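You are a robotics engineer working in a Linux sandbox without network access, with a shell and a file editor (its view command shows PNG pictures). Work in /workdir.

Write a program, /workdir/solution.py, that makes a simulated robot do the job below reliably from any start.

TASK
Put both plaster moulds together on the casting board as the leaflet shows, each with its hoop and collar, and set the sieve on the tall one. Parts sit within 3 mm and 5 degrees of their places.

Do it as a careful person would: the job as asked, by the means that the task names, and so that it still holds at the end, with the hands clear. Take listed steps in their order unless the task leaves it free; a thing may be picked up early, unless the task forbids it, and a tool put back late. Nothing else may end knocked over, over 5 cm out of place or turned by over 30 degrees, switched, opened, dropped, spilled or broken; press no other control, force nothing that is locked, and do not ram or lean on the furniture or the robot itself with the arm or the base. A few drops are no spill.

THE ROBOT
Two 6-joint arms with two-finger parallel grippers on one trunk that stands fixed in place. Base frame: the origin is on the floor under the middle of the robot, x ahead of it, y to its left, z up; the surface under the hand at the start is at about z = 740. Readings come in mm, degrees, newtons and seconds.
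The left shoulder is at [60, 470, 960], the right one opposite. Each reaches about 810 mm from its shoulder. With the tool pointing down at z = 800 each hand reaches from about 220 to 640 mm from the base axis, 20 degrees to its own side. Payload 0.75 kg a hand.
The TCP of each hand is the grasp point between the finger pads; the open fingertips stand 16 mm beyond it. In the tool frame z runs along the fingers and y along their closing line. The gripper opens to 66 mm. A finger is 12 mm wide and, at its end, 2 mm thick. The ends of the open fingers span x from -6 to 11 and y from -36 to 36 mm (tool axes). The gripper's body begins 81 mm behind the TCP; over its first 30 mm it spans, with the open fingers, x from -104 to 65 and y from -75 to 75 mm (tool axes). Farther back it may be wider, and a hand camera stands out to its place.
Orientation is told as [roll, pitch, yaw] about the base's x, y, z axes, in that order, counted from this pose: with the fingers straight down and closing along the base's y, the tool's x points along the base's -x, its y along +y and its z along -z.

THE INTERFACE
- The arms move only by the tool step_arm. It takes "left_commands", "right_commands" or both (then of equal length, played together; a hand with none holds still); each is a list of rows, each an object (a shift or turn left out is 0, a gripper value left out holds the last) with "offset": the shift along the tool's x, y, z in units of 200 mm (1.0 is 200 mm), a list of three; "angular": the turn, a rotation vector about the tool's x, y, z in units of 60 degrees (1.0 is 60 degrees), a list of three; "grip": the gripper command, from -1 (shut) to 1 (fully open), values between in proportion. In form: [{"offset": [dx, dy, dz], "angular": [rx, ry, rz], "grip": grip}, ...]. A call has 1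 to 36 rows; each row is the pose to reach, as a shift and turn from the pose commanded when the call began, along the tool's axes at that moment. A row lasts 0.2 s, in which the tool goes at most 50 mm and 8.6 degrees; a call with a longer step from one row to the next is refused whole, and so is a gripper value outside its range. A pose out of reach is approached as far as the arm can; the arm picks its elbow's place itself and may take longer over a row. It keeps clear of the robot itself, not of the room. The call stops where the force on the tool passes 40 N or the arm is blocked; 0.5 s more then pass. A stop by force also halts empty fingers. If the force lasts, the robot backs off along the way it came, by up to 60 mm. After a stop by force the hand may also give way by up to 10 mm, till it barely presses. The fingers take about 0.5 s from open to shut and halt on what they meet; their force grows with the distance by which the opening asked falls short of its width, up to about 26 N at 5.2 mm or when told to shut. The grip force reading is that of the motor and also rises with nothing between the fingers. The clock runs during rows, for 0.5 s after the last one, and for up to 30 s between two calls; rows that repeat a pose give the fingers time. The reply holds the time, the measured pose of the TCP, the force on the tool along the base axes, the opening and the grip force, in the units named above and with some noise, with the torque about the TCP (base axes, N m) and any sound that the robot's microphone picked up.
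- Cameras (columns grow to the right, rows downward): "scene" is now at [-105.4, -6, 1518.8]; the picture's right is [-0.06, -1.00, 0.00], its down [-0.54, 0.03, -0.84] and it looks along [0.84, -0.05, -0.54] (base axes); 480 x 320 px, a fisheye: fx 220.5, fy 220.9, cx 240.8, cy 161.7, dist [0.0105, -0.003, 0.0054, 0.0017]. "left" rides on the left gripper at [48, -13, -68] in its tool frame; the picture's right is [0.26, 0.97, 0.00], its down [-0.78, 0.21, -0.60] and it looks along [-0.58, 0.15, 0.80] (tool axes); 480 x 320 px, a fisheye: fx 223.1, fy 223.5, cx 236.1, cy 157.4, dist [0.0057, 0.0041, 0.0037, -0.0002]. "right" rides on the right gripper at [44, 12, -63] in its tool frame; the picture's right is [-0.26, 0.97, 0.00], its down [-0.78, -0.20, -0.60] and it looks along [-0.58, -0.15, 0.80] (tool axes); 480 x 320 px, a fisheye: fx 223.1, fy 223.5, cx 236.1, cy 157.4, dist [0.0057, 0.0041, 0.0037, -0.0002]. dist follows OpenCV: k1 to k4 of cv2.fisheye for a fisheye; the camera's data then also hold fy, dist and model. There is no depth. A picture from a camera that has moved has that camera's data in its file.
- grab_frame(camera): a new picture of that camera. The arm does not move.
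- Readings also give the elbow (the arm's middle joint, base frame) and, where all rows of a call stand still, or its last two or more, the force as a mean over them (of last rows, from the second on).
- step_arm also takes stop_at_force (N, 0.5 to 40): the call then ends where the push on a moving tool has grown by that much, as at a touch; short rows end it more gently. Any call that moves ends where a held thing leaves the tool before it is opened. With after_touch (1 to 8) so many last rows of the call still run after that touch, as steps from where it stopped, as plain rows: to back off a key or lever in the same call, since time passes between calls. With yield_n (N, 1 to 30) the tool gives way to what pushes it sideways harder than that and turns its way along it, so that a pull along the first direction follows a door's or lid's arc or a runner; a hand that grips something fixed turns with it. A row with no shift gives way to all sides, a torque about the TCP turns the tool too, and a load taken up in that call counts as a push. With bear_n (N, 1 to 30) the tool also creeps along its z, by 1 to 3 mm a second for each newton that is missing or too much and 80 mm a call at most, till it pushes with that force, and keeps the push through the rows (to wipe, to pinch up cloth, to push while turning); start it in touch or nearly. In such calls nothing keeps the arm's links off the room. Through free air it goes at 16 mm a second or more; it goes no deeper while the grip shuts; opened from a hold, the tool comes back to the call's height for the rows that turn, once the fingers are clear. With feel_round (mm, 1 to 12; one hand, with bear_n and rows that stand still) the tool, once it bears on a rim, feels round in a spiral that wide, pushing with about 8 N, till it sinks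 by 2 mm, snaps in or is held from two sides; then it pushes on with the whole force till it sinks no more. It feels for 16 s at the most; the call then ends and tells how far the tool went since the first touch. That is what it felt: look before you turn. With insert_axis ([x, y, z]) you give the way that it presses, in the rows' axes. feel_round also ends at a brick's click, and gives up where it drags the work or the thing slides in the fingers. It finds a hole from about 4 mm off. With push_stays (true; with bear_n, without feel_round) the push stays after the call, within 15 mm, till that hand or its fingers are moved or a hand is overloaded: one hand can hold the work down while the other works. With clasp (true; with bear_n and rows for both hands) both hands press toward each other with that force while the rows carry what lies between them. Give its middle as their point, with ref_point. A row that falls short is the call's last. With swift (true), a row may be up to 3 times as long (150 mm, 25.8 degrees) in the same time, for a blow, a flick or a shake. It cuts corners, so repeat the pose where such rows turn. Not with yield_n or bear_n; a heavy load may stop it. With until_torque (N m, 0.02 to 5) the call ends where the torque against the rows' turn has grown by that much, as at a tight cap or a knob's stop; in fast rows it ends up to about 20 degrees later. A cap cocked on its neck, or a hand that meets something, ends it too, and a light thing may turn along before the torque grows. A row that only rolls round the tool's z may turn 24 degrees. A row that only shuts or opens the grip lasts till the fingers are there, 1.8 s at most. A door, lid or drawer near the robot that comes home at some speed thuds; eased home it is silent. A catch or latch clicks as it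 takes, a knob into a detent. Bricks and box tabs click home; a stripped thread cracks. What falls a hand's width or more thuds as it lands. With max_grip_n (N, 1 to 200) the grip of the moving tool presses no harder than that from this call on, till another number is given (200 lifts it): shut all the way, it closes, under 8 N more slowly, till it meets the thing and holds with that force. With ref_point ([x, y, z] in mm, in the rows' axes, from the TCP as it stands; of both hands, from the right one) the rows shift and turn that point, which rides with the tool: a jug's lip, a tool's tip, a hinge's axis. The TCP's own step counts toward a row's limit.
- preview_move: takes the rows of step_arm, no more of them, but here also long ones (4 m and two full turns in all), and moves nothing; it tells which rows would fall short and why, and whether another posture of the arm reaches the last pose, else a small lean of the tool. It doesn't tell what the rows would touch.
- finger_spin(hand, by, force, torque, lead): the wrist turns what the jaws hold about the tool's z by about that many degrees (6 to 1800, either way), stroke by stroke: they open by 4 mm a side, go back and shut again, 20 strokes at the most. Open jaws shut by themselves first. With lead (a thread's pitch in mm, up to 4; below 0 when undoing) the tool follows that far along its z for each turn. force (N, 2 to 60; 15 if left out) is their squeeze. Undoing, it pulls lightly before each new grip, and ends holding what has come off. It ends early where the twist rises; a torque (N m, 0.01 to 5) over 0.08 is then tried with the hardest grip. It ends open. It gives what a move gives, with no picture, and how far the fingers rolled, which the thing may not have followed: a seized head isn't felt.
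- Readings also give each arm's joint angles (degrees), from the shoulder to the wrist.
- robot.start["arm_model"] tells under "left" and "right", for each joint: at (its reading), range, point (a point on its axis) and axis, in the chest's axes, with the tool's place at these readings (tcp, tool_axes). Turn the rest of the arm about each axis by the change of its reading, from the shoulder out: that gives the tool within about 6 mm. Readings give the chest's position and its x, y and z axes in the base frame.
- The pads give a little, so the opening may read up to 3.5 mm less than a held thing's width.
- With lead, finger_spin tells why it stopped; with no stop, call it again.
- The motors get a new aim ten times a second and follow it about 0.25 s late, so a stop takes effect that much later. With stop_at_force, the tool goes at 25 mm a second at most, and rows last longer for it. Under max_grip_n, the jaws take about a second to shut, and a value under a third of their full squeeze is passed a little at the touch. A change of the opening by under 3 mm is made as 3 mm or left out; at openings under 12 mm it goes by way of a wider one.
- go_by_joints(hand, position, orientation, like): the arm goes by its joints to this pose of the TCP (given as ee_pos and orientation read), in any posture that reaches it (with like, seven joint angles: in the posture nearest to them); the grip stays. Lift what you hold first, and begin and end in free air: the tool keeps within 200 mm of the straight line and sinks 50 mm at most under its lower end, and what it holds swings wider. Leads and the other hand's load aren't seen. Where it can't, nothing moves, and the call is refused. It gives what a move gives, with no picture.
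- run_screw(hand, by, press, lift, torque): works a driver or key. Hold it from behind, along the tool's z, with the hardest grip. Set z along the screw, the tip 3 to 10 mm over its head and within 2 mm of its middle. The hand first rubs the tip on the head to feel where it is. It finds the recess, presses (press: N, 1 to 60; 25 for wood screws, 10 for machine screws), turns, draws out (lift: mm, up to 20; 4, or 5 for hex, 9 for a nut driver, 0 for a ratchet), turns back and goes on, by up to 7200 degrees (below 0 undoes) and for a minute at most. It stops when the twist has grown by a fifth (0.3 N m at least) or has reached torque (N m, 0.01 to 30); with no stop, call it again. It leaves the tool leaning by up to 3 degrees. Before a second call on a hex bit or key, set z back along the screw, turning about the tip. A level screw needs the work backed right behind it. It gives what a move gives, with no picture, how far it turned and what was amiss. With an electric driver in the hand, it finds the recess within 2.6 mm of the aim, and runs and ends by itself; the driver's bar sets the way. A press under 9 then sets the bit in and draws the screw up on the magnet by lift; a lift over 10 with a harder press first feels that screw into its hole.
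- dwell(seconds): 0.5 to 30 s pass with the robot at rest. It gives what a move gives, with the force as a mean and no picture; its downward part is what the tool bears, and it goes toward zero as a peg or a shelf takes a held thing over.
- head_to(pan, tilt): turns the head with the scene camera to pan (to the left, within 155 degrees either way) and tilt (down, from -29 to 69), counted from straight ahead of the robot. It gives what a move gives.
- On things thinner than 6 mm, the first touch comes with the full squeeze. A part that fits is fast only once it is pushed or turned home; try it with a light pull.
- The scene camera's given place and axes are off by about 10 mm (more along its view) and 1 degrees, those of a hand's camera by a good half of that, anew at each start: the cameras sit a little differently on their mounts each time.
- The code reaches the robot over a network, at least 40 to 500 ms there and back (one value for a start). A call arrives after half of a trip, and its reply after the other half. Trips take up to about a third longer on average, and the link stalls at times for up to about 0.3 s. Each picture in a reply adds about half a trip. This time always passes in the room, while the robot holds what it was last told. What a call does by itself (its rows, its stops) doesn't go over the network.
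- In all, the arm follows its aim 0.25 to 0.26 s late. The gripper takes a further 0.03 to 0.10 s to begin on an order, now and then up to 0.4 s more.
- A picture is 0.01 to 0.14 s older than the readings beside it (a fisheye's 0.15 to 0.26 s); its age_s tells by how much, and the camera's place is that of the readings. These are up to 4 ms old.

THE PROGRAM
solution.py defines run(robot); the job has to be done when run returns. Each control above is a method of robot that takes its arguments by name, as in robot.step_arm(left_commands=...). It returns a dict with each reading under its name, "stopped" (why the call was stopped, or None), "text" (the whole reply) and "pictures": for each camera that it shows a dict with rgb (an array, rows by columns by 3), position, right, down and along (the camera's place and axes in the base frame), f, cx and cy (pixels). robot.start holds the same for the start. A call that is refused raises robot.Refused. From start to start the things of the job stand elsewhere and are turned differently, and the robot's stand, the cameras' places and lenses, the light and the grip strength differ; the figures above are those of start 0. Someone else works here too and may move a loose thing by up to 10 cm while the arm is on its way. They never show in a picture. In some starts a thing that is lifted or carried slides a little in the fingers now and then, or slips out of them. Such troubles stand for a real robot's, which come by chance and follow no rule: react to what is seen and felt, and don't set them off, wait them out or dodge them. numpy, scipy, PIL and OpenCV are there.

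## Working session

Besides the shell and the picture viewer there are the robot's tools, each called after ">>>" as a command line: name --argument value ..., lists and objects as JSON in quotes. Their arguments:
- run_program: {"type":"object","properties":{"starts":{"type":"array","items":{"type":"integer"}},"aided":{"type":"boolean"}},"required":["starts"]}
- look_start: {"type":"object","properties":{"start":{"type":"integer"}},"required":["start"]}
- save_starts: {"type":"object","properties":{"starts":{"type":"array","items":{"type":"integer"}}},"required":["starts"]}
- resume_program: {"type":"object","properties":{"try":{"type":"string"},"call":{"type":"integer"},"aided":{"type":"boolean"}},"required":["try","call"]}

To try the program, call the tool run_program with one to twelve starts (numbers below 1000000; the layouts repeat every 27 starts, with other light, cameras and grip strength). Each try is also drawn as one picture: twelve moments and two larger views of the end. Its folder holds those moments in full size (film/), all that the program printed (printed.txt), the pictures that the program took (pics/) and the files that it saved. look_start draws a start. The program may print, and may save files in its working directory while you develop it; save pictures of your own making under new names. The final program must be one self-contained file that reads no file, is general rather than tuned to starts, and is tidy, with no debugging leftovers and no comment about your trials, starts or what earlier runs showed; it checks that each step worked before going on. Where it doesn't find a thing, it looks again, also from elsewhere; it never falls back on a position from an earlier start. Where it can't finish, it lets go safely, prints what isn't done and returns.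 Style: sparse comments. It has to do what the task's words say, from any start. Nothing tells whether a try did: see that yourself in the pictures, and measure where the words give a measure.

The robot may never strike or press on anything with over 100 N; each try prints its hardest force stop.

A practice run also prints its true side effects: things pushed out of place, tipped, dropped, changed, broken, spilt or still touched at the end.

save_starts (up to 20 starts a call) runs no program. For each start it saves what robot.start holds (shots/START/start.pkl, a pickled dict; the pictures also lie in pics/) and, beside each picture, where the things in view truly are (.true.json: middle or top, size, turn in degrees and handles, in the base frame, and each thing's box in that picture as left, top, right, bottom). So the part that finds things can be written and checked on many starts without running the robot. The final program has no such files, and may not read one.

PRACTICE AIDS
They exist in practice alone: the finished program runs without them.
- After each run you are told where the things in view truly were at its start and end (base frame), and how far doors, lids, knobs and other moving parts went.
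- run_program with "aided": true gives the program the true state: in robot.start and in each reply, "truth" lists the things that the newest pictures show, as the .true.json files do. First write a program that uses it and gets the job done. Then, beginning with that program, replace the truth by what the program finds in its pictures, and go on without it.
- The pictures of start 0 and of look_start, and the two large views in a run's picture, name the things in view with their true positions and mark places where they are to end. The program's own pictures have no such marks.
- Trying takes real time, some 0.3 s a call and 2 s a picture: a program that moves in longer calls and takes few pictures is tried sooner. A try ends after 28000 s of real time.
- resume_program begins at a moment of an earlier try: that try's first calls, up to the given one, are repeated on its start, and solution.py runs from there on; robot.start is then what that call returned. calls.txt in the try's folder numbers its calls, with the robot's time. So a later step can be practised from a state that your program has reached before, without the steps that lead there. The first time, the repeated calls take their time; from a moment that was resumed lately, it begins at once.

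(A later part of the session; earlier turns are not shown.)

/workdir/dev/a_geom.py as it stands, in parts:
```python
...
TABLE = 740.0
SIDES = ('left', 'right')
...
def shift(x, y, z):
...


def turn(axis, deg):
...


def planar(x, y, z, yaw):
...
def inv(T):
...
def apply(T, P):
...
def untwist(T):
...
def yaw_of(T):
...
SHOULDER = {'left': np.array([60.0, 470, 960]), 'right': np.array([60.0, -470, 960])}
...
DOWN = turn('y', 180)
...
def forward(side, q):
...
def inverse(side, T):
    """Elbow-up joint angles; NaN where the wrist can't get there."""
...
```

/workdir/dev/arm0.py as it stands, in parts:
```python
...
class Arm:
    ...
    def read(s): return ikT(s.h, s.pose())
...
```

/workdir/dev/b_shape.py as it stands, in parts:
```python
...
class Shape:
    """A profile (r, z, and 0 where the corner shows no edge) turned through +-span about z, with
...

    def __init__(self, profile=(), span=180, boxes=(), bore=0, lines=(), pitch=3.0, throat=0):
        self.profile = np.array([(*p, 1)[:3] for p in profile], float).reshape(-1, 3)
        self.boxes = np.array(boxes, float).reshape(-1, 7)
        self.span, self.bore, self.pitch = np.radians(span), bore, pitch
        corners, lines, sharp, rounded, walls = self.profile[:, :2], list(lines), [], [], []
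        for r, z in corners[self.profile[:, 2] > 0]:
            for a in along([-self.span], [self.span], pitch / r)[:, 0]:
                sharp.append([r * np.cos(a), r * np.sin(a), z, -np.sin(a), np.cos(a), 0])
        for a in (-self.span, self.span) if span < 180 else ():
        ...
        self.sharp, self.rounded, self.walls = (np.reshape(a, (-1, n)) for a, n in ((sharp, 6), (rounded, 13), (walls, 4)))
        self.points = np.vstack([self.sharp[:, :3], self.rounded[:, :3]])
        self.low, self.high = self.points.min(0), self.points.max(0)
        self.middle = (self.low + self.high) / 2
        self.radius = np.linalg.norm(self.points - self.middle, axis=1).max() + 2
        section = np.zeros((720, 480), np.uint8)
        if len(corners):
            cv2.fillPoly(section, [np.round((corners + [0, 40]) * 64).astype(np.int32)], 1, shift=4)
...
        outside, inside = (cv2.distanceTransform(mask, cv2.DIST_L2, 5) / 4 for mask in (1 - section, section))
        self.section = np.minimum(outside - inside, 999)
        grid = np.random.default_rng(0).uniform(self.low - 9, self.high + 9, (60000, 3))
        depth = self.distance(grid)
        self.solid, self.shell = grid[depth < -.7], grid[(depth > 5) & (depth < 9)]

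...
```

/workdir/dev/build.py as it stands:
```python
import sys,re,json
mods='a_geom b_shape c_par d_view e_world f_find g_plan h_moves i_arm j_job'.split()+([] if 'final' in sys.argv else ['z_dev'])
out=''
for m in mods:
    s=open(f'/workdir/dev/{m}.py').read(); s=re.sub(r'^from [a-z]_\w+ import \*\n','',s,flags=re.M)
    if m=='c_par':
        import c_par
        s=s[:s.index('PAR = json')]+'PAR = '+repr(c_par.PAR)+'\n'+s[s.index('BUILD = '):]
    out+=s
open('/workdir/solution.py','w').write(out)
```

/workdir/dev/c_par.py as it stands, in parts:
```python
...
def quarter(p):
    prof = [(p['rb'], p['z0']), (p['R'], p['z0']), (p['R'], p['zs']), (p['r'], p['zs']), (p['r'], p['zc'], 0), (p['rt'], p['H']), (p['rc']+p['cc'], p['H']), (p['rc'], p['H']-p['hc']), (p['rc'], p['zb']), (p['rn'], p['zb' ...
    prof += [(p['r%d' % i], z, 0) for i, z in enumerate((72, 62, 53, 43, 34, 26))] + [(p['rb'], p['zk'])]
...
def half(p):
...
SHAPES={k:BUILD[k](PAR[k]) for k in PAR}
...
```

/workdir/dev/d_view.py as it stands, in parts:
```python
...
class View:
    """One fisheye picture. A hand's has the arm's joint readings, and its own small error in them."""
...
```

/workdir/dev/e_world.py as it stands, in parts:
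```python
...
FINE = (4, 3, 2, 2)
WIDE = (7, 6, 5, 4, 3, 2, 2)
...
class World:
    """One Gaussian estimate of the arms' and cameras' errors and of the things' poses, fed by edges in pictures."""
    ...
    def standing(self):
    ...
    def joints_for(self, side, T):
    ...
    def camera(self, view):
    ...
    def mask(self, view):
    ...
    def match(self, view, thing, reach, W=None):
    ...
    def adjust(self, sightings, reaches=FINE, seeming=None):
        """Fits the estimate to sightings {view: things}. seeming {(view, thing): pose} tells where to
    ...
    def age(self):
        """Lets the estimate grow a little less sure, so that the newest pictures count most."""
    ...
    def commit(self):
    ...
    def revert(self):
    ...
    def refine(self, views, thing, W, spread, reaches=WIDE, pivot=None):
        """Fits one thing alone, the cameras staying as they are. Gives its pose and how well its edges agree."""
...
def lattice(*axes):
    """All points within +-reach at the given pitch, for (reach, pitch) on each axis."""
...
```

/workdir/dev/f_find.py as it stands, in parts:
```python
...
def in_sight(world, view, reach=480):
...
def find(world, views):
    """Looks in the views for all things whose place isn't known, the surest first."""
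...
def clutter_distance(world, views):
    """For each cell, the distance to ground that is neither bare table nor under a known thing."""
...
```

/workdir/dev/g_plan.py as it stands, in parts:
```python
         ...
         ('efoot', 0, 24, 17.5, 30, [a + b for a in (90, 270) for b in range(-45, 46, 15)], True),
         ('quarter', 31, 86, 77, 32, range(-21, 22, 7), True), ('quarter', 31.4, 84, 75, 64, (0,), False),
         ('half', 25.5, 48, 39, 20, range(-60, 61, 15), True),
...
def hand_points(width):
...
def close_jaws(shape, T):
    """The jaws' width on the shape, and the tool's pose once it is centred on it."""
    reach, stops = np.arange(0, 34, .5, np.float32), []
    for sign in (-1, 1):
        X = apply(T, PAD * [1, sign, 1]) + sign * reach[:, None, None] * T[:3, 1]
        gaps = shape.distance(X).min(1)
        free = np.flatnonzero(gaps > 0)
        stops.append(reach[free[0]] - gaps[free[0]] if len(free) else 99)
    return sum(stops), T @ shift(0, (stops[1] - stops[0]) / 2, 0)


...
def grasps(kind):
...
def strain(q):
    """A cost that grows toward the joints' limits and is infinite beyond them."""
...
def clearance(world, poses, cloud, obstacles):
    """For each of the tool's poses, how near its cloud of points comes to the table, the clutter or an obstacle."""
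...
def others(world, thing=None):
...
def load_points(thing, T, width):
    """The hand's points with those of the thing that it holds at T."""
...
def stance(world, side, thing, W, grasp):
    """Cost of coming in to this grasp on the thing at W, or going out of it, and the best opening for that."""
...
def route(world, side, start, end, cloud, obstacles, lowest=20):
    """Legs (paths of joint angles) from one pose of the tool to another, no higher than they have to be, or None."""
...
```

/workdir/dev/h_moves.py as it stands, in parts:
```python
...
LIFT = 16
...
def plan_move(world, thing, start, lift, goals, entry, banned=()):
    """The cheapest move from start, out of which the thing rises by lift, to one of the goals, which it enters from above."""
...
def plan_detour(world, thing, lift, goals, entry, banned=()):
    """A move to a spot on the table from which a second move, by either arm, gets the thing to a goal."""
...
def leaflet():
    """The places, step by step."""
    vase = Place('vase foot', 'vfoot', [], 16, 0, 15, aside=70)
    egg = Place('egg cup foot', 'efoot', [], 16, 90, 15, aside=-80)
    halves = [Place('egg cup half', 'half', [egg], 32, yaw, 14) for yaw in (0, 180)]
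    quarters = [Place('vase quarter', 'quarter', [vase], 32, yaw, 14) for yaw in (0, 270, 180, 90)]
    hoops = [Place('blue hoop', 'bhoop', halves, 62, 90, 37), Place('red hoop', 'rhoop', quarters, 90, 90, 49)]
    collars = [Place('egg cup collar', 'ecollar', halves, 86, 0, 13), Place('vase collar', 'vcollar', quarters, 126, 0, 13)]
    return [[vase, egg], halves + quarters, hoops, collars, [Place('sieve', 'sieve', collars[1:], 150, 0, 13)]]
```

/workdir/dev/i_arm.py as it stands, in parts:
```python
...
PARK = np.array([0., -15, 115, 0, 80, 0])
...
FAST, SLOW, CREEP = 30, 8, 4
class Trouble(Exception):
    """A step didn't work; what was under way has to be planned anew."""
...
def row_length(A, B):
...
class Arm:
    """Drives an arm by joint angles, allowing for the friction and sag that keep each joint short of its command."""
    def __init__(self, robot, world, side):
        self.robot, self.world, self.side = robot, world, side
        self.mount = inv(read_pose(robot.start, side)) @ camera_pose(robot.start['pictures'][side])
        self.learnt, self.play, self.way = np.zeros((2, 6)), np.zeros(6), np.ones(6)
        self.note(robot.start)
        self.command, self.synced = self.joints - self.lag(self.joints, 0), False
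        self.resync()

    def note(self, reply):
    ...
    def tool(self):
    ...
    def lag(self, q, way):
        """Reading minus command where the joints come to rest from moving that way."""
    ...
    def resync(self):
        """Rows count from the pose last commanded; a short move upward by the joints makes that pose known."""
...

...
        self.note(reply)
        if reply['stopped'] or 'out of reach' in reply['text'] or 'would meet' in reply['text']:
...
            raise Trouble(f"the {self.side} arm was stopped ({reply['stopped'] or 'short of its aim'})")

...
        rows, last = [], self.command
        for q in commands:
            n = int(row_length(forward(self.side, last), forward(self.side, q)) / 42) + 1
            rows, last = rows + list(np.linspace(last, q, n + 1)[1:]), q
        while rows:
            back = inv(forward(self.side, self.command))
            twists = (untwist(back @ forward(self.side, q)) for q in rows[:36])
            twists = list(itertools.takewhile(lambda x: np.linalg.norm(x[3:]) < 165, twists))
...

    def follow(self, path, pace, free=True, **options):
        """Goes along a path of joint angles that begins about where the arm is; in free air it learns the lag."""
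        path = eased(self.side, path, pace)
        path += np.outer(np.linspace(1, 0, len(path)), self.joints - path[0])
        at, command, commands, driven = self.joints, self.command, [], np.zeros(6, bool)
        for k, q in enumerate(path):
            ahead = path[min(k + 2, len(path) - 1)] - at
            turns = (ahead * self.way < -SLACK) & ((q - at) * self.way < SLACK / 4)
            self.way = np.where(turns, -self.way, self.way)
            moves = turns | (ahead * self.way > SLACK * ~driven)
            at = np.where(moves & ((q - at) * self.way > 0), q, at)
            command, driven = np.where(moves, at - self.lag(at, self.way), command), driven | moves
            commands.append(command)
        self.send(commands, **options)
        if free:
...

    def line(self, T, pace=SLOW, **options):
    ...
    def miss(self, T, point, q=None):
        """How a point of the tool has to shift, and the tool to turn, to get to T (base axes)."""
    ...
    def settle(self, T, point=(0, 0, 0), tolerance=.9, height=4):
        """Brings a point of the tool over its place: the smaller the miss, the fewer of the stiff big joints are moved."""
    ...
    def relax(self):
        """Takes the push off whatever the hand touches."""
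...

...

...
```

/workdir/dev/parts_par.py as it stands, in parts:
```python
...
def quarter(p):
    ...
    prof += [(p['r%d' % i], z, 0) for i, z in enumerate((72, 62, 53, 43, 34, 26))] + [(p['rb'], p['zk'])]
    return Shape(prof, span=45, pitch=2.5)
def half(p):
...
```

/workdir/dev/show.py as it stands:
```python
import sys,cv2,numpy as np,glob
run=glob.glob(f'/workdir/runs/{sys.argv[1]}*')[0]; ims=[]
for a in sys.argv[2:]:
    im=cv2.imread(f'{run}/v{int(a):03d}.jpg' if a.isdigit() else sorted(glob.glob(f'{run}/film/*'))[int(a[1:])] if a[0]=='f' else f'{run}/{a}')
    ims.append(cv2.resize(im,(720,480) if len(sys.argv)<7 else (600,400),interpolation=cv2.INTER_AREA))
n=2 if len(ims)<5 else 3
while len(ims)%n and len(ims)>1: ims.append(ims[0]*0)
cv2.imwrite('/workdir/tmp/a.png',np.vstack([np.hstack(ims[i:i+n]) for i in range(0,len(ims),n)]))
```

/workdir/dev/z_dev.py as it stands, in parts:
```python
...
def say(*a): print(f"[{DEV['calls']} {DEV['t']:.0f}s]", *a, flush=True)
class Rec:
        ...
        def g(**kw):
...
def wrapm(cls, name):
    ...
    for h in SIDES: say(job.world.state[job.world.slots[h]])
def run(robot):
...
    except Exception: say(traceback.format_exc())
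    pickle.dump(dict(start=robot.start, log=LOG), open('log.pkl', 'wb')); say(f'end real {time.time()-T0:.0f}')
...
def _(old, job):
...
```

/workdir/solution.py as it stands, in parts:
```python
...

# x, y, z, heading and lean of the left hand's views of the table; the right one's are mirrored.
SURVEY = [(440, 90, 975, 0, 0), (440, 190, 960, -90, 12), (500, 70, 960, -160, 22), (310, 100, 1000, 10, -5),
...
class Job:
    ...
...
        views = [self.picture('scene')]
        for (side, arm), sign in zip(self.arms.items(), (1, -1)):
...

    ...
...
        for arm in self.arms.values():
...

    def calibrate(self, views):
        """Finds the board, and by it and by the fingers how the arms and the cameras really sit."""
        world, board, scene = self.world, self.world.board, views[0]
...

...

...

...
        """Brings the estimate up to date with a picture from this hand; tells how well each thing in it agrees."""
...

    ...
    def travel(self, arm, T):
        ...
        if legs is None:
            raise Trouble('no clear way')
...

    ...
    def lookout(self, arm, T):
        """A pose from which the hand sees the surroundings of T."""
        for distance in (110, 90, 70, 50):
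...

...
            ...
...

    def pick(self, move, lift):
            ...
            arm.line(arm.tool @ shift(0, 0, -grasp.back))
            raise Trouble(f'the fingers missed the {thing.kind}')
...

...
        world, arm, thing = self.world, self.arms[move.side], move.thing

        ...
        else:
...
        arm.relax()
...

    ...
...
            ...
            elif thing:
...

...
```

```bash
cd /workdir/dev; cp j_job.py j_job_v1.py.bak; python3 - <<'E'
import re
def sub(f,a,b,n=1):
    s=open(f).read(); assert s.count(a)>=1,(f,a); open(f,'w').write(s.replace(a,b) if n==0 else s.replace(a,b,n))
# carve the quarter's neck
sub('b_shape.py',"bore=0, lines=(), pitch=3.0):","bore=0, lines=(), pitch=3.0, throat=0):")
sub('b_shape.py',"        outside, inside = (cv2","        section[:, :throat * 4] = 0\n        outside, inside = (cv2")
sub('c_par.py',"return Shape(prof, span=45, pitch=2.5)","return Shape(prof, span=45, pitch=2.5, throat=19)")
sub('g_plan.py',"('quarter', 29, 86, 77, 36,","('quarter', 31, 86, 77, 32,")
sub('h_moves.py',"[], 15, 0, 15,","[], 16, 0, 15,"); sub('h_moves.py',"[], 15, 90, 15,","[], 16, 90, 15,")
sub('h_moves.py',"30.3, yaw","32, yaw"); sub('h_moves.py',"30.2, yaw","32, yaw")
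for a,b in (('60.1','62'),('88.2','90'),('84.2','86'),('123.9','126'),('147.8','150')): sub('h_moves.py',a,b)
s=open('i_arm.py').read()
a=s.index('    def send('); b=s.index('    def follow(')
s=s[:a]+'''    def call(self, rows, **options):
        reply = self.robot.step_arm(**{self.side + '_commands': rows}, **options)
        self.note(reply)
        if reply['stopped'] or 'out of reach' in reply['text'] or 'would meet' in reply['text']:
            self.synced = 'commanded pose is now the measured' in reply['text']
            self.command = self.joints if self.synced else self.joints - self.lag(self.joints, 0)
            raise Trouble(f"the {self.side} arm was stopped ({reply['stopped'] or 'short of its aim'})")

    def send(self, commands, **options):
        rows, last = [], self.command
        for q in commands:
            n = int(row_length(forward(self.side, last), forward(self.side, q)) / 42) + 1
            rows, last = rows + list(np.linspace(last, q, n + 1)[1:]), q
        while rows:
            back = inv(forward(self.side, self.command))
            twists = (untwist(back @ forward(self.side, q)) for q in rows[:36])
            twists = list(itertools.takewhile(lambda x: np.linalg.norm(x[3:]) < 165, twists))
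            self.call([dict(offset=(x[:3] / 200).tolist(), angular=(x[3:] / 60).tolist()) for x in twists], **options)
            self.command, rows = rows[len(twists) - 1], rows[len(twists):]

'''+s[b:]
a=s.index('    def grip(')
s=s[:a]+'''    def grip(self, *widths):
        self.call([{'grip': float(width) / 33 - 1} for width in widths for _ in range(2)])

    def close(self, width):
        """Shuts the jaws on something that wide, in small steps lest it tip."""
        self.grip(*np.arange(min(width + 5, self.width - 3), max(width - 5, 0), -3.1), 0)
'''
open('i_arm.py','w').write(s)
E
cat > j_job.py <<'E'
from i_arm import *


# ----------------------------------------------------------------- the job

# x, y, z, heading and lean of the left hand's views of the table; the right one's are mirrored.
SURVEY = [(440, 90, 975, 0, 0), (440, 190, 960, -90, 12), (500, 70, 960, -160, 22), (310, 100, 1000, 10, -5),
          (540, 170, 965, 15, 15), (330, 400, 985, 10, -10), (530, 420, 970, 0, 0), (480, 560, 975, -80, 0)]
IN_HAND = (2, 1, 2, 1.5, 3, 1.5)
SET_DOWN = (1.5, 1.5, 1.5, 1.2, 1.2, 1.5)


def viewpoint(side, x, y, z, heading, lean):
    bearing = np.degrees(np.arctan2(y - SHOULDER[side][1], x - SHOULDER[side][0]))
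    return planar(x, y, z, bearing) @ turn('y', -lean) @ turn('z', heading - bearing) @ DOWN


class Job:
    def __init__(self, robot):
        self.robot, self.steps = robot, leaflet()
        self.places = [place for step in self.steps for place in step]
        self.world = World(['board', 'fingers', 'fingers', *(place.kind for place in self.places)])
        self.parts = self.world.things[3:]
        self.arms = {side: Arm(robot, self.world, side) for side in SIDES}

    # Seeing

    def picture(self, name):
        reply = self.robot.dwell(seconds=1.0)
        for arm in self.arms.values():
            arm.note(reply)
        picture = self.robot.grab_frame(camera=name)['pictures'][name]
        view = View(name, picture, self.arms[name].mount, self.arms[name].width) if name in SIDES else View(name, picture)
        self.world.mask(view)
        return view

    def sweep(self):
        """Pictures of the whole table, from the head and from both hands."""
        views = [self.picture('scene')]
        for (side, arm), sign in zip(self.arms.items(), (1, -1)):
            arm.grip(66)
            for x, y, z, heading, lean in SURVEY:
                arm.follow([arm.joints, inverse(side, viewpoint(side, x, sign * y, z, sign * heading, lean))], FAST)
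                views.append(self.picture(side))
            arm.follow([arm.joints, PARK], FAST)
        return views

    def survey(self):
        for arm in self.arms.values():
            arm.follow([arm.joints, PARK], FAST)
        self.robot.head_to(pan=0, tilt=50)
        views = self.sweep()
        self.calibrate(views)
        find(self.world, views)
        self.world.commit()
        self.world.clutter = clutter_distance(self.world, views)
        self.world.field = cv2.convexHull(np.vstack([apply(t.pose, t.shape.points)[:, :2] for t in self.world.standing()]).astype(np.float32))

    def search(self):
        """Looks the table over again for what is missing."""
        for arm in self.arms.values():
            self.park(arm)
        views = self.sweep()
        find(self.world, views)
        self.world.commit()
        self.world.clutter = clutter_distance(self.world, views)

    def calibrate(self, views):
        """Finds the board, and by it and by the fingers how the arms and the cameras really sit."""
        world, board, scene = self.world, self.world.board, views[0]
        W = world.search([scene], board, [planar(500, 0, TABLE, yaw) for yaw in range(-12, 13, 4)], lattice((130, 4), (160, 4), (0, 1)))
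        W, _ = world.refine([scene], board, W, (10, 10, 10, 1, 1, 5), (3, 2, 2))
        board.put(planar(W[0, 3], W[1, 3], TABLE, yaw_of(W)), (25, 25, .01, .01, .01, 3))
        seeming = {(scene, board): W}
        for fingers, side in zip(world.things[1:3], SIDES):
            own = [view for view in views if view.name == side][:5]
            fingers.put(np.eye(4), (.2, .1, .2, .02, .02, .02), side)
            offsets = lattice((16, 1.5), (16, 1.5), (42, 3)) @ world.camera(own[0])[:3, :3].T
            W, _ = world.refine(own[:1], fingers, world.search(own[:1], fingers, [world.hand(own[0])], offsets), (5, 5, 5, 1, 1, 1))
            world.adjust({own[0]: [fingers]}, FINE, {(own[0], fingers): W})
            world.commit()
            for view in own:
                world.mask(view)
                W = world.search([view], board, [board.pose @ turn('z', yaw) for yaw in range(-12, 13, 3)], lattice((66, 3), (66, 3), (0, 1)))
                W, agreed = world.refine([view], board, W, (20, 20, 20, 4, 4, 4), (8, 7, 6, 5, 4, 3, 3, 2))
                if agreed > .55:
                    seeming[view, board] = W
        world.adjust({view: [board] for view, _ in seeming}, (2, 3, 2, 2), seeming)
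        for view in views:
            world.mask(view)

    def refit_held(self, view, thing):
        """Finds the thing between the pads anew: it may have slid, or swung about their closing line."""
        world, hand = self.world, self.world.hand(view)
        offsets = lattice((4.5, 1.5), (0, 1), (6, 1.5)) @ hand[:3, :3].T
        starts = [hand @ thing.pose] + [world.search([view], thing, [hand @ turn('y', swing) @ thing.pose], offsets) for swing in range(-12, 13, 4)]
        fits = [world.refine([view], thing, W, IN_HAND, FINE, hand) for W in starts]
        W, _ = max(fits, key=lambda fit: fit[1] + .03 * (fit is fits[0]))
        thing.put(inv(hand) @ W, IN_HAND, view.name)

    def refit_set(self, view, thing, goal):
        """Finds a thing that has just been let go: where the hand left it, where it belongs, or near there."""
        world, offsets = self.world, lattice((4.5, 1.5), (4.5, 1.5), (3, 3))
        starts = [goal, thing.pose] + [world.search([view], thing, [W], offsets) for W in (goal, thing.pose)]
        fits = [world.refine([view], thing, W, SET_DOWN, FINE) for W in starts]
        thing.put(max(fits, key=lambda fit: fit[1] + .03 * (fit is fits[0]))[0], SET_DOWN)

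    def look(self, arm, reaches=FINE, released=None):
        """Brings the estimate up to date with a picture from this hand; tells how well each thing in it agrees."""
        world, view, held = self.world, self.picture(arm.side), self.load(arm)
        world.age()
        if held:
            self.refit_held(view, held)
        if released:
            self.refit_set(view, *released)
        things = [held] * bool(held) + in_sight(world, view, 380)
        world.adjust({view: things}, reaches)
        matches = {t: world.match(view, t, 2) for t in things}
        agreement = {t: m.agreed / m.seen for t, m in matches.items() if m.seen > 25}
        if min(agreement.values(), default=1) < .25:
            world.revert()
            world.adjust({view: [t for t in things if agreement.get(t, 0) >= .25]}, reaches)
        world.commit()
        arm.play, self.view = view.play, view
        return agreement

    # Moving

    def load(self, arm):
        return next((t for t in self.parts if t.holder == arm.side), None)

    def travel(self, arm, T):
        world, thing = self.world, self.load(arm)
        cloud = load_points(thing, thing.pose, arm.width) if thing else hand_points(min(round(arm.width), 66))
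        legs = route(world, arm.side, arm.tool, T, cloud, others(world))
        if legs is None:
            raise Trouble('no clear way')
        for leg in legs:
            arm.follow(leg, FAST if len(leg) == 3 else 14)

    def park(self, arm):
        if abs(arm.joints - PARK).max() > 5:
            self.travel(arm, self.world.tool(arm.side, PARK))

    def lookout(self, arm, T):
        """A pose from which the hand sees the surroundings of T."""
        for distance in (110, 90, 70, 50):
            for U in (T @ shift(0, 0, -distance), shift(0, 0, distance) @ T):
                if strain(self.world.joints_for(arm.side, U)) < 8 and clearance(self.world, [U], hand_points(66), others(self.world))[0] > 14:
                    return U
        return None

    def expect(self, arm, thing, reaches=FINE):
        if self.look(arm, reaches).get(thing, 1) < .25:
            thing.known, thing.holder = False, None
            raise Trouble(f'the {thing.kind} is not where it was')

    def pick(self, move, lift):
        world, arm, thing, grasp = self.world, self.arms[move.side], move.thing, move.grasp
        opening = stance(world, arm.side, thing, thing.pose, grasp)[1]
        above = self.lookout(arm, thing.pose @ grasp.pose)
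        if above is not None:
            self.travel(arm, above)
            arm.grip(opening)
            self.expect(arm, thing, WIDE)
        arm.grip(opening)
        self.travel(arm, thing.pose @ grasp.pose @ shift(0, 0, -grasp.back))
        self.expect(arm, thing)
        T = thing.pose @ grasp.pose
        arm.settle(T @ shift(0, 0, -grasp.back), tolerance=1.5)
        arm.line(shift(0, 0, 1) @ T)
        arm.settle(T, tolerance=1.2, height=1.8)
        arm.close(grasp.width)
        if abs(arm.width - grasp.width + 1) > 4 or arm.width < 1:
            arm.grip(opening)
            arm.line(arm.tool @ shift(0, 0, -grasp.back))
            raise Trouble(f'the fingers missed the {thing.kind}')
        held = inv(arm.tool) @ thing.pose
        thing.put(shift(0, apply(inv(grasp.pose) @ inv(held), (0, 0, 0))[1], 0) @ held, IN_HAND, arm.side)
        arm.line(shift(0, 0, lift + 2) @ arm.tool)
        self.expect(arm, thing)

    def put(self, move, goal, entry, play):
        """Takes the held thing over goal(), lowers it with that much play outward, and lets go."""
        world, arm, thing = self.world, self.arms[move.side], move.thing

        def hand(rise):
            return shift(0, 0, rise) @ goal() @ shift(play, 0, 0) @ inv(thing.pose)
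        self.travel(arm, hand(entry + 6))
        for _ in range(4):
            self.expect(arm, thing, WIDE)
            point = apply(thing.pose, thing.shape.middle * [1, 1, 0])
            arm.line(hand(entry), CREEP)
            arm.settle(hand(entry), point)
            self.expect(arm, thing)
            arm.settle(hand(entry), point)
            arm.line(shift(0, 0, arm.miss(hand(-3), point)[2]) @ arm.tool, CREEP, free=False)
            self.seated = arm.miss(hand(0), point)
            if self.seated[2] > -3:
                break
            arm.line(hand(entry + 6), free=False)
        else:
            raise Trouble(f'the {thing.kind} does not go in')
        arm.relax()
        thing.put(arm.tool @ thing.pose, SET_DOWN)
        opening = stance(world, arm.side, thing, move.goal, move.grasp)[1] or move.grasp.openings[0]
        arm.grip(opening)
        arm.line(arm.tool @ shift(0, 0, -move.grasp.back))
        self.look(arm, released=(thing, goal()))

    def fill(self, place):
        world = self.world
        spare = [t for t in self.parts if t.kind == place.kind and t.known and all(t is not p.thing for p in self.places)]
        goals = place.goals(world)
        moves = [plan_move(world, t, t.pose, LIFT, goals, place.entry) for t in spare]
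        move = min(filter(None, moves), key=lambda move: move.cost, default=None)
        if move is None or move.cost > 9:
            detour = plan_detour(world, spare[0], LIFT, goals, place.entry)
            if detour and (not move or detour.cost + 2 < move.cost):
                self.park(self.arms[SIDES[detour.side == 'left']])
                self.pick(detour, LIFT)
                self.put(detour, lambda: detour.goal, LIFT, 0)
                return self.fill(place)
        self.park(self.arms[SIDES[move.side == 'left']])
        k = next(k for k, goal in enumerate(goals) if goal is move.goal)
        self.pick(move, LIFT)
        self.put(move, lambda: place.goals(world)[k], place.entry, .6 * (move.thing.shape.span < 3))
        place.thing = move.thing

    def recover(self):
        for arm in self.arms.values():
            if not arm.synced:
                arm.resync()
            thing = self.load(arm)
            if thing and arm.width < 1:
                thing.known, thing.holder = False, None
            elif thing:
                raise Trouble('still holding')
            above = self.lookout(arm, arm.tool)
            if above is not None and abs(arm.joints - PARK).max() > 5:
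                arm.line(above, 14)

    def run(self):
        self.survey()
        troubles = 0
        for place in self.places:
            while place.thing is None and troubles < 5:
                try:
                    if not all(t.known for t in self.parts):
                        troubles += 1
                        self.search()
                    self.fill(place)
                except Trouble as trouble:
                    print(trouble)
                    troubles += 1
                    self.recover()
        for arm in self.arms.values():
            self.park(arm)


def run(robot):
    Job(robot).run()
E
python3 - <<'E'
s=open('z_dev.py').read()
s+='''@wrapm(Job, 'search')
def _(old, job):
    lost = [t for t in job.parts if not t.known]; old(job); say('SEARCH', [(t.kind, t.known and apply(t.pose, t.shape.middle).round()) for t in lost])
'''
s=s.replace("_run = run\n","").replace("def run(robot):\n    try: _run(Rec(robot))","def run(robot):\n    try: Job(Rec(robot)).run()")
open('z_dev.py','w').write(s)
E
export OMP_NUM_THREADS=1; python3 build.py; python3 - <<'E'
import sys; sys.path.insert(0,'/workdir/dev')
from g_plan import *
for k in SHAPES:
    if k in('board','fingers'): continue
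    G=grasps(k); print(k,len(G),sorted({round(g.width) for g in G}))
E
```

```text
vfoot 420 [44]
efoot 294 [28]
quarter 316 [26, 27, 28, 29, 30, 31, 32, 62, 63]
half 298 [15, 16, 17, 18, 19, 20]
rhoop 742 [4, 5, 6, 11]
bhoop 670 [4, 5, 6, 11]
vcollar 768 [25, 26, 27, 28, 29, 30]
ecollar 504 [-22, -20, -18, -15, -13, -12, -10, -8, -6, -5, -3, -2, 57]
sieve 504 [-16, -15, -13, -12, -8, -7, -5, -3, 0, 58]
```

```bash
cd /workdir/dev; python3 - <<'E'
def sub(f,a,b):
    s=open(f).read(); assert s.count(a)==1,(f,a); open(f,'w').write(s.replace(a,b))
sub('g_plan.py',"""        free = np.flatnonzero(gaps > 0)
        stops.append(reach[free[0]] - gaps[free[0]] if len(free) else 99)""","""        free = np.flatnonzero(gaps <= 0).max(initial=-1) + 1
        stops.append(reach[free] - gaps[free] if 0 < free < len(reach) else 99)""")
E
export OMP_NUM_THREADS=1; python3 build.py; python3 - <<'E'
import sys; sys.path.insert(0,'/workdir/dev')
from g_plan import *
for k in SHAPES:
    if k in('board','fingers'): continue
    G=grasps(k); print(k,len(G),sorted({round(g.width) for g in G}))
E
```

```text
vfoot 420 [44]
efoot 294 [28]
quarter 316 [26, 27, 28, 29, 30, 31, 32, 62, 63]
half 298 [15, 16, 17, 18, 19, 20]
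rhoop 742 [4, 5, 6, 11]
bhoop 670 [4, 5, 6, 11]
vcollar 768 [25, 26, 27, 28, 29, 30]
ecollar 504 [57]
sieve 504 [58]
```

>>> run_program --starts '[3,23]' --aided true

```text
start 3: the program ran to its end; ended at 778 s after 371 calls; force stops 0; side effects: mould vase side is still touched; picture: runs/020_start3/film.png
truly, at the start (base frame, mm): vase mould foot middle [566.0, 210.0, 756.0], turned -97.0 degrees; vase mould quarter middle [305.0, 254.0, 790.0], turned 161.0 degrees; vase mould quarter middle [360.0, 359.0, 790.0], turned -105.0 degrees; vase mould quarter middle [300.0, -28.0, 790.0], turned -26.0 degrees; vase mould quarter middle [381.0, 96.0, 790.0], turned -92.0 degrees; red hoop middle [656.0, 412.0, 748.0], turned 43.0 degrees; vase mould collar middle [426.0, 242.0, 755.0], turned 170.0 degrees; yellow slip sieve middle [384.0, -322.0, 757.0], turned -141.0 degrees; egg cup mould foot middle [522.0, -288.0, 756.0], turned -147.0 degrees; egg cup mould half middle [305.0, -251.0, 770.0], turned -90.0 degrees; egg cup mould half middle [300.0, -440.0, 770.0], turned 148.0 degrees; blue hoop middle [526.0, -478.0, 748.0], turned 3.0 degrees; egg cup mould collar middle [649.0, -457.0, 752.0], turned -172.0 degrees
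truly, at the end (base frame, mm): vase mould foot middle [475.0, 19.0, 772.0], turned -90.0 degrees; vase mould quarter middle [475.0, -12.0, 822.0], turned 0.0 degrees; vase mould quarter middle [505.0, 18.0, 822.0], turned 90.0 degrees; vase mould quarter middle [475.0, 49.0, 826.0], turned -180.0 degrees; vase mould quarter middle [444.0, 18.0, 822.0], turned -89.0 degrees; red hoop middle [656.0, 412.0, 748.0], turned 43.0 degrees; vase mould collar middle [426.0, 242.0, 755.0], turned 170.0 degrees; yellow slip sieve middle [384.0, -322.0, 757.0], turned -141.0 degrees; egg cup mould foot middle [475.0, -130.0, 772.0], turned -91.0 degrees; egg cup mould half middle [495.0, -131.0, 802.0], turned 87.0 degrees; egg cup mould half middle [456.0, -129.0, 802.0], turned -92.0 degrees; blue hoop middle [526.0, -478.0, 748.0], turned 3.0 degrees; egg cup mould collar middle [649.0, -457.0, 752.0], turned -172.0 degrees; leaflet middle [766.0, -119.0, 873.0], turned -86.0 degrees
-0.01 -0.01]
[345 717s]   settle [ 0.9  0.6  5.  -0.5 -0.1  0.1] -> [ 0.1  1.9  4.   0.3  0.1 -0.1] 6
[349 724s]   settle [-1.8  2.6 -5.3  0.8  0.4  0. ] -> [ 0.1 -0.3 -0.7 -0.2 -0.2  0.1] 3
[353 731s] look49 qu*:0.83 bo:0.76 vf:0.86 ef:0.90 ha:0.82 ha:0.80 vc:0.72 play [-0.02  0.01  0.02 -0.02  0.02  0.  ]
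[353 731s]      moved quarter [-0.1 -0.3  0.  -0.4  0.9  1.1]
[353 731s]   width 27.0 inhand-nominal [ 1.1 -0.6  2.6 -0.7  1.1 -1.3]
[361 756s] look50 qu*:0.54 bo:0.86 vf:0.60 ef:0.83 ha:0.79 ha:0.86 qu:0.05 qu:0.67 qu:0.23 vc:0.71 play [ 0.01 -0.02  0.03  0.02 -0.01  0.03]
[361 756s]      moved quarter [-2.  -3.3  0.3 -4.5  3.  -0.6]
[361 756s]      moved quarter [ 0.8  0.4 -0.3 -0.1  0.  -0. ]
[368 773s]   settle [-2.2 -2.3  1.8  0.1 -0.  -0.1] -> [-2.2  1.7 -1.8  0.7  0.6 -0.1] 6
[370 774s] look51 qu*:0.80 bo:0.84 vf:0.77 ef:0.79 ha:0.77 ha:0.85 qu:0.24 qu:0.69 qu:0.72 vc:0.71 play [ 0.03 -0.02  0.01 -0.04  0.01  0.03]
[370 774s]      moved quarter [-0.2  1.  -0.6  0.5  0.3  0.3]
[370 774s]   settle [ 0.3  0.   0.6  0.7 -0.2 -0.2] -> [ 0.3  0.   0.6  0.7 -0.2 -0.2] 0
out of reach
[371 778s] Traceback (most recent call last):
  File "solution.py", line 1372, in run
    self.fill(place)
    ~~~~~~~~~^^^^^^^
  File "solution.py", line 1347, in fill
    self.put(move, lambda: place.goals(world)[k], place.entry, .6 * (move.thing.shape.span < 3))
    ~~~~~~~~^^^^^^^^^^^^^^^^^^^^^^^^^^^^^^^^^^^^^^^^^^^^^^^^^^^^^^^^^^^^^^^^^^^^^^^^^^^^^^^^^^^^
  File "solution.py", line 1410, in <lambda>
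    old = getattr(cls, name); setattr(cls, name, lambda self, *a, **k: f(old, self, *a, **k))
                                                                       ~^^^^^^^^^^^^^^^^^^^^
  File "solution.py", line 1436, in _
    old(job, move, goal, *a, **k); t = move.thing; x = truth_of(t, t.pose)
    ~~~^^^^^^^^^^^^^^^^^^^^^^^^^^
  File "solution.py", line 1321, in put
    arm.line(hand(entry + 6), free=False)
    ~~~~~~~~^^^^^^^^^^^^^^^^^^^^^^^^^^^^^
  File "solution.py", line 1086, in line
    raise Trouble('out of reach')
<run_path>.Trouble: out of reach

During handling of the above exception, another exception occurred:

Traceback (most recent call last):
  File "solution.py", line 1443, in run
    try: Job(Rec(robot)).run()
         ~~~~~~~~~~~~~~~~~~~^^
  File "solution.py", line 1376, in run
    self.recover()
    ~~~~~~~~~~~~^^
  File "solution.py", line 1358, in recover
    raise Trouble('still holding')
<run_path>.Trouble: still holding

[371 778s] end real 583

start 23: the program ran to its end; ended at 1356 s after 624 calls; force stops 0; side effects: none; picture: runs/020_start23/film.png
truly, at the start (base frame, mm): vase mould foot middle [658.0, 306.0, 756.0], turned -68.0 degrees; vase mould quarter middle [353.0, 436.0, 790.0], turned 161.0 degrees; vase mould quarter middle [350.0, 324.0, 790.0], turned -120.0 degrees; vase mould quarter middle [304.0, 215.0, 790.0], turned 81.0 degrees; vase mould quarter middle [337.0, 99.0, 790.0], turned -3.0 degrees; red hoop middle [493.0, 493.0, 748.0], turned 91.0 degrees; vase mould collar middle [480.0, 263.0, 755.0], turned -21.0 degrees; yellow slip sieve middle [357.0, -404.0, 757.0], turned 176.0 degrees; egg cup mould foot middle [597.0, -253.0, 756.0], turned -164.0 degrees; egg cup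 mould half middle [325.0, -190.0, 770.0], turned -178.0 degrees; egg cup mould half middle [406.0, -293.0, 770.0], turned 97.0 degrees; blue hoop middle [569.0, -402.0, 748.0], turned -89.0 degrees; egg cup mould collar middle [302.0, -81.0, 752.0], turned 5.0 degrees
truly, at the end (base frame, mm): vase mould foot middle [475.0, 71.0, 772.0], turned -90.0 degrees; vase mould quarter middle [475.0, 100.0, 822.0], turned -180.0 degrees; vase mould quarter middle [445.0, 71.0, 822.0], turned -89.0 degrees; vase mould quarter middle [476.0, 41.0, 822.0], turned 0.0 degrees; vase mould quarter middle [505.0, 71.0, 822.0], turned 90.0 degrees; red hoop middle [475.0, 69.0, 838.0], turned 87.0 degrees; vase mould collar middle [476.0, 71.0, 880.0], turned -37.0 degrees; yellow slip sieve middle [477.0, 70.0, 906.0], turned -48.0 degrees; egg cup mould foot middle [474.0, -80.0, 772.0], turned -90.0 degrees; egg cup mould half middle [457.0, -81.0, 802.0], turned -89.0 degrees; egg cup mould half middle [493.0, -81.0, 802.0], turned 90.0 degrees; blue hoop middle [475.0, -80.0, 810.0], turned -90.0 degrees; egg cup mould collar middle [474.0, -81.0, 837.0], turned -11.0 degrees
8  0.1 -0.1] -> [ 0.4  0.7 -1.2  0.5  0.1  0. ] 4
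[573 1250s] look72 vc*:0.48 bo:0.71 vf:0.85 ef:0.56 qu:0.53 bh:0.83 rh:0.36 play [-0.01  0.05 -0.02  0.01 -0.02 -0.02]
[573 1250s]      moved vcollar [ 0.   0.2 -0.1 -1.5 -1.  -0. ]
[576 1256s]   settle [ 0.7 -2.4 -2.  -0.2 -0.1  0.1] -> [ 0.  -0.2  1.8 -0.4  0.1  0.3] 2
[578 1257s] look73 vc*:0.47 bo:0.73 vf:0.86 ef:0.55 qu:0.35 bh:0.82 rh:0.29 play [ 0.01  0.02 -0.01 -0.03 -0.01  0.01]
[578 1257s]      moved vcollar [ 0.1 -0.1 -0.2 -0.3 -0.2  0. ]
[578 1257s]   settle [-0.2 -0.4  2.1 -0.1  0.1  0.2] -> [-0.2 -0.4  2.1 -0.1  0.1  0.2] 0
[584 1267s] look74 bo:0.91 vf:0.78 ef:0.81 ha:0.71 qu:0.54 qu:0.41 bh:0.82 rh:0.31 ec:0.68 vc:0.57 play [-0.01  0.01 -0.    0.   -0.   -0.03]
[584 1267s]      moved vcollar [-1.4 -0.1  0.2 -0.1  0.1  0. ]
[584 1267s]   PUT seated [-1.9  0.3  0.6  0.   0.5  0. ] error [ 0.3  0.  -0.4  0.  -0.4 -0. ] est [477.1  70.7 880.6] truth {'centre': [476.0, 70.0, 880.0], 'yaw': -37.0, 'tilt': 0, 'foot_top_z': [865.0, 895.0]}
[586 1278s] PICK sieve right at [ 358.7 -405.   756.5] lean 40 w 58.5 cost 4.2 to [477.   70.7 890. ] real 934
[590 1287s] look75 si:0.88 play [-0.03  0.    0.04  0.01  0.03 -0.01]
[595 1295s] look76 si:0.78 play [-0.05  0.01  0.01 -0.01 -0.   -0.02]
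[596 1297s]   settle [-2.4  0.6 -0.  -0.2  0.3  0.4] -> [ 0.1  0.2  0.1 -0.5 -0.3  0.6] 1
[599 1302s]   settle [-1.2 -1.  -0.8  0.   0.1  0.3] -> [ 0.8  0.7  1.1  0.2 -0.   0.3] 2
[603 1309s] look77 si*:0.72 play [0. 0. 0. 0. 0. 0.]
[603 1309s]      moved sieve [ 0.7  1.  -0.1 -0.1 -0.3  0.1]
[603 1309s]   width 55.5 inhand-nominal [ 0.3 -0.3 -2.4  0.3  0.1 -0.3]
[608 1323s] look78 si*:0.71 bo:0.92 play [ 0.04  0.05  0.03  0.    0.01 -0.02]
[608 1323s]      moved sieve [-0.2  0.   0.1 -0.5  0.5 -0. ]
[610 1327s]   settle [-0.4 -2.3 -3.  -0.4  0.3 -0.4] -> [-0.3  0.4  1.4  0.  -0.1  0.1] 1
[612 1328s] look79 si*:0.71 bo:0.94 vc:0.75 play [ 0.04  0.02  0.03 -0.    0.02 -0.02]
[612 1328s]      moved sieve [0.  0.  0.1 0.1 0.1 0. ]
[615 1333s]   settle [ 0.3  1.5  2.2  0.4 -0.3  0.3] -> [-0.4  0.5  2.6  0.4 -0.1 -0.2] 3
[621 1342s] look80 bo:0.88 vf:0.97 ef:0.73 rh:0.46 vc:0.67 si:0.77 play [ 0.04  0.03  0.01  0.    0.   -0.02]
[621 1342s]      moved sieve [-1.1 -0.5 -0.3 -0.5  0.  -0.3]
[621 1342s]   PUT seated [-0.2 -0.4  0.8  0.   0.1 -0.3] error [-1.  -1.1 -1.  -0.6  0.1 -0. ] est [478.4  70.5 905.9] truth {'centre': [477.0, 70.0, 906.0], 'yaw': -48.0, 'tilt': 0, 'foot_top_z': [889.0, 923.0]}
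[624 1356s] end real 995
```

```bash
cd /workdir/dev; grep -E "PICK|PUT|SEARCH|width|TEXT|^[a-z]" ../runs/020_start23/printed.txt | cut -c1-210; python3 show.py 020_start23 f11
```

```text
[117 304s] SEARCH [('efoot', array([ 598., -254.,  755.]))]
[117 304s] PICK vfoot left at [658.  305.4 756.8] lean 20 w 43.5 cost 4.1 to [476.   69.8 756. ] real 198
[132 344s]   width 43.2 inhand-nominal [ 2.2  0.2  0.1 -0.5  0.3 -0.2]
[148 378s]   PUT seated [-0.   0.2 -1.8  0.2  0.  -0. ] error [-0.1  0.6 -0.1 -0.2 -0.3 -0.1] est [476.   70.9 772. ] truth {'centre': [475.0, 71.0, 772.0], 'yaw': -90.0, 'tilt': 0, 'foot_top_z': [756.0, 788.0]
[149 386s] PICK efoot right at [ 598.5 -253.3  755.3] lean 10 w 27.5 cost 3.8 to [476.4 -79.8 756. ] real 250
[165 415s]   width 27.0 inhand-nominal [-0.6 -0.1  0.3 -0.1 -0.9  0.3]
[185 448s]   PUT seated [ 0.  -0.6 -0.2 -0.4  0.2 -0.6] error [ 0.3 -0.6 -0.2 -0.1 -0.   0.2] est [475.8 -80.  772. ] truth {'centre': [474.0, -80.0, 772.0], 'yaw': -90.0, 'tilt': 0, 'foot_top_z': [756.0, 788.0
[185 448s] PICK half right at [ 407.4 -293.3  772.9] lean 10 w 15.2 cost 1.1 to [475.8 -80.  772. ] real 296
the half is not where it was
[253 613s] SEARCH [('half', array([ 474., -249.,  773.]))]
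[253 613s] PICK half right at [ 474.3 -248.7  773.2] lean 10 w 15.2 cost 0.9 to [475.9 -80.2 772. ] real 381
[270 649s]   width 14.4 inhand-nominal [-0.3 -1.2  0.9  0.2  0.3 -1.3]
[285 674s]   PUT seated [-0.2  0.1  0.   0.3  0.1  0.2] error [ 0.3 -0.8  0.2  0.2  0.4  0. ] est [494.3 -81.  805.4] truth {'centre': [493.0, -81.0, 802.0], 'yaw': 90.0, 'tilt': 0, 'foot_top_z': [772.0, 832.0]
[285 674s] PICK half right at [ 326.3 -189.8  773.4] lean 0 w 15.0 cost 1.1 to [475.7 -80.1 772. ] real 424
[301 704s]   width 15.6 inhand-nominal [ 0.2  0.   1.2 -1.4  0.3  2.3]
[316 730s]   PUT seated [ 0.2 -1.   0.2 -0.2  0.4 -0.1] error [0.7 0.5 0.2 0.3 0.4 0.5] est [456.9 -80.8 805.3] truth {'centre': [456.0, -81.0, 802.0], 'yaw': -89.0, 'tilt': 0, 'foot_top_z': [772.0, 832.0]}
[318 742s] PICK quarter left at [338.6  99.2 793.2] lean 15 w 28.5 cost 1.3 to [476.1  71.3 772. ] real 474
[332 769s]   width 26.4 inhand-nominal [-0.9 -0.3 -1.2 -1.1  0.1 -0.6]
[346 795s]   PUT seated [-0.8  0.5  0.1 -0.3  0.7  0.2] error [ 0.5 -0.7 -0.9  0.3 -0.1 -0.4] est [505.9  69.9 824.4] truth {'centre': [505.0, 69.0, 822.0], 'yaw': 90.0, 'tilt': 0, 'foot_top_z': [772.0, 872.0]}
[346 795s] PICK quarter left at [305.1 215.4 793.4] lean 15 w 28.5 cost 1.5 to [475.9  71.1 772. ] real 514
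[358 824s]   width 26.4 inhand-nominal [-1.3  1.3 -0.8  1.2 -0.1  1.9]
[376 856s]   PUT seated [-0.3  0.9  1.5 -0.1  0.2  0. ] error [ 0.2 -0.3 -0.7 -0.6  0.6  0.6] est [476.4  40.8 824.2] truth {'centre': [476.0, 40.0, 822.0], 'yaw': 0.0, 'tilt': 0, 'foot_top_z': [772.0, 872.0]}
[376 856s] PICK quarter left at [351.6 324.4 793.5] lean 5 w 27.2 cost 0.9 to [475.8  71.1 772. ] real 564
[390 884s]   width 25.5 inhand-nominal [-0.2 -1.1 -0.4 -1.4  0.2 -1.2]
[406 910s]   PUT seated [-0.4  0.2  0.5  0.2 -0.1 -0.1] error [-0.7 -0.1 -1.  -0.1 -0.   0.2] est [447.   70.8 824.2] truth {'centre': [445.0, 71.0, 822.0], 'yaw': -90.0, 'tilt': 0, 'foot_top_z': [772.0, 872.0]
[406 910s] PICK quarter left at [353.9 435.9 793.5] lean 0 w 27.8 cost 1.3 to [475.8  71.  772. ] real 605
[420 936s]   width 25.5 inhand-nominal [-0.3  1.4 -0.2  0.9  0.2  0.8]
[438 966s]   PUT seated [-1.2  0.5  0.5 -0.   0.3 -0. ] error [ 0.5 -0.4 -0.1  0.1 -0.5  0.7] est [475.9 100.7 825.3] truth {'centre': [475.0, 100.0, 822.0], 'yaw': -180.0, 'tilt': 0, 'foot_top_z': [772.0, 872.
[440 978s] PICK bhoop right at [ 570.8 -401.7  747.3] lean 5 w 11.4 cost 1.9 to [475.5 -80.7 802. ] real 661
[454 1005s]   width 11.1 inhand-nominal [-0.4  0.1 -0.7  1.2 -1.   0.3]
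[469 1031s]   PUT seated [ 0.1 -1.1 -0.1 -0.1  0.   0. ] error [ 1.  -0.9  0.2  0.4  1.4  0.3] est [476.7 -79.4 810. ] truth {'centre': [475.0, -80.0, 810.0], 'yaw': -90.0, 'tilt': 0, 'foot_top_z': [802.0, 818.
[471 1042s] PICK rhoop left at [493.7 493.3 748.1] lean 10 w 11.2 cost 1.6 to [476.7  70.7 830. ] real 709
[488 1072s]   width 11.1 inhand-nominal [-0.9  0.5  2.4 -0.4 -4.  -0.1]
[504 1103s]   PUT seated [-0.5  1.1  0.4  0.7  0.2  0.3] error [ 0.4 -0.6 -0.5 -0.6 -0.8  0.6] est [477.1  70.9 837.4] truth {'centre': [475.0, 78.0, 864.0], 'yaw': 90.0, 'tilt': 28, 'foot_top_z': [823.0, 904.0
[505 1115s] PICK ecollar right at [303.1 -80.7 751.8] lean 5 w 57.0 cost 1.3 to [475.7 -80.6 826. ] real 768
[516 1140s]   width 54.6 inhand-nominal [-3.9 -0.1 -2.2 -0.2 -0.5  0. ]
[533 1171s]   PUT seated [-0.4  0.   0.  -0.5  0.7  0.1] error [ 0.2 -0.7 -0.6  0.4 -0.5 -0. ] est [476.  -81.  837.2] truth {'centre': [474.0, -81.0, 837.0], 'yaw': -11.0, 'tilt': 0, 'foot_top_z': [825.0, 849.
[535 1184s] PICK vcollar left at [480.7 263.4 755.3] lean 5 w 25.0 cost 0.7 to [476.8  70.4 866. ] real 828
[551 1213s]   width 24.6 inhand-nominal [ 0.8  0.3 -0.7 -0.1  0.3  0.2]
[584 1267s]   PUT seated [-1.9  0.3  0.6  0.   0.5  0. ] error [ 0.3  0.  -0.4  0.  -0.4 -0. ] est [477.1  70.7 880.6] truth {'centre': [476.0, 70.0, 880.0], 'yaw': -37.0, 'tilt': 0, 'foot_top_z': [865.0, 895.0
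[586 1278s] PICK sieve right at [ 358.7 -405.   756.5] lean 40 w 58.5 cost 4.2 to [477.   70.7 890. ] real 934
[603 1309s]   width 55.5 inhand-nominal [ 0.3 -0.3 -2.4  0.3  0.1 -0.3]
[621 1342s]   PUT seated [-0.2 -0.4  0.8  0.   0.1 -0.3] error [-1.  -1.1 -1.  -0.6  0.1 -0. ] est [478.4  70.5 905.9] truth {'centre': [477.0, 70.0, 906.0], 'yaw': -48.0, 'tilt': 0, 'foot_top_z': [889.0, 923.0
```

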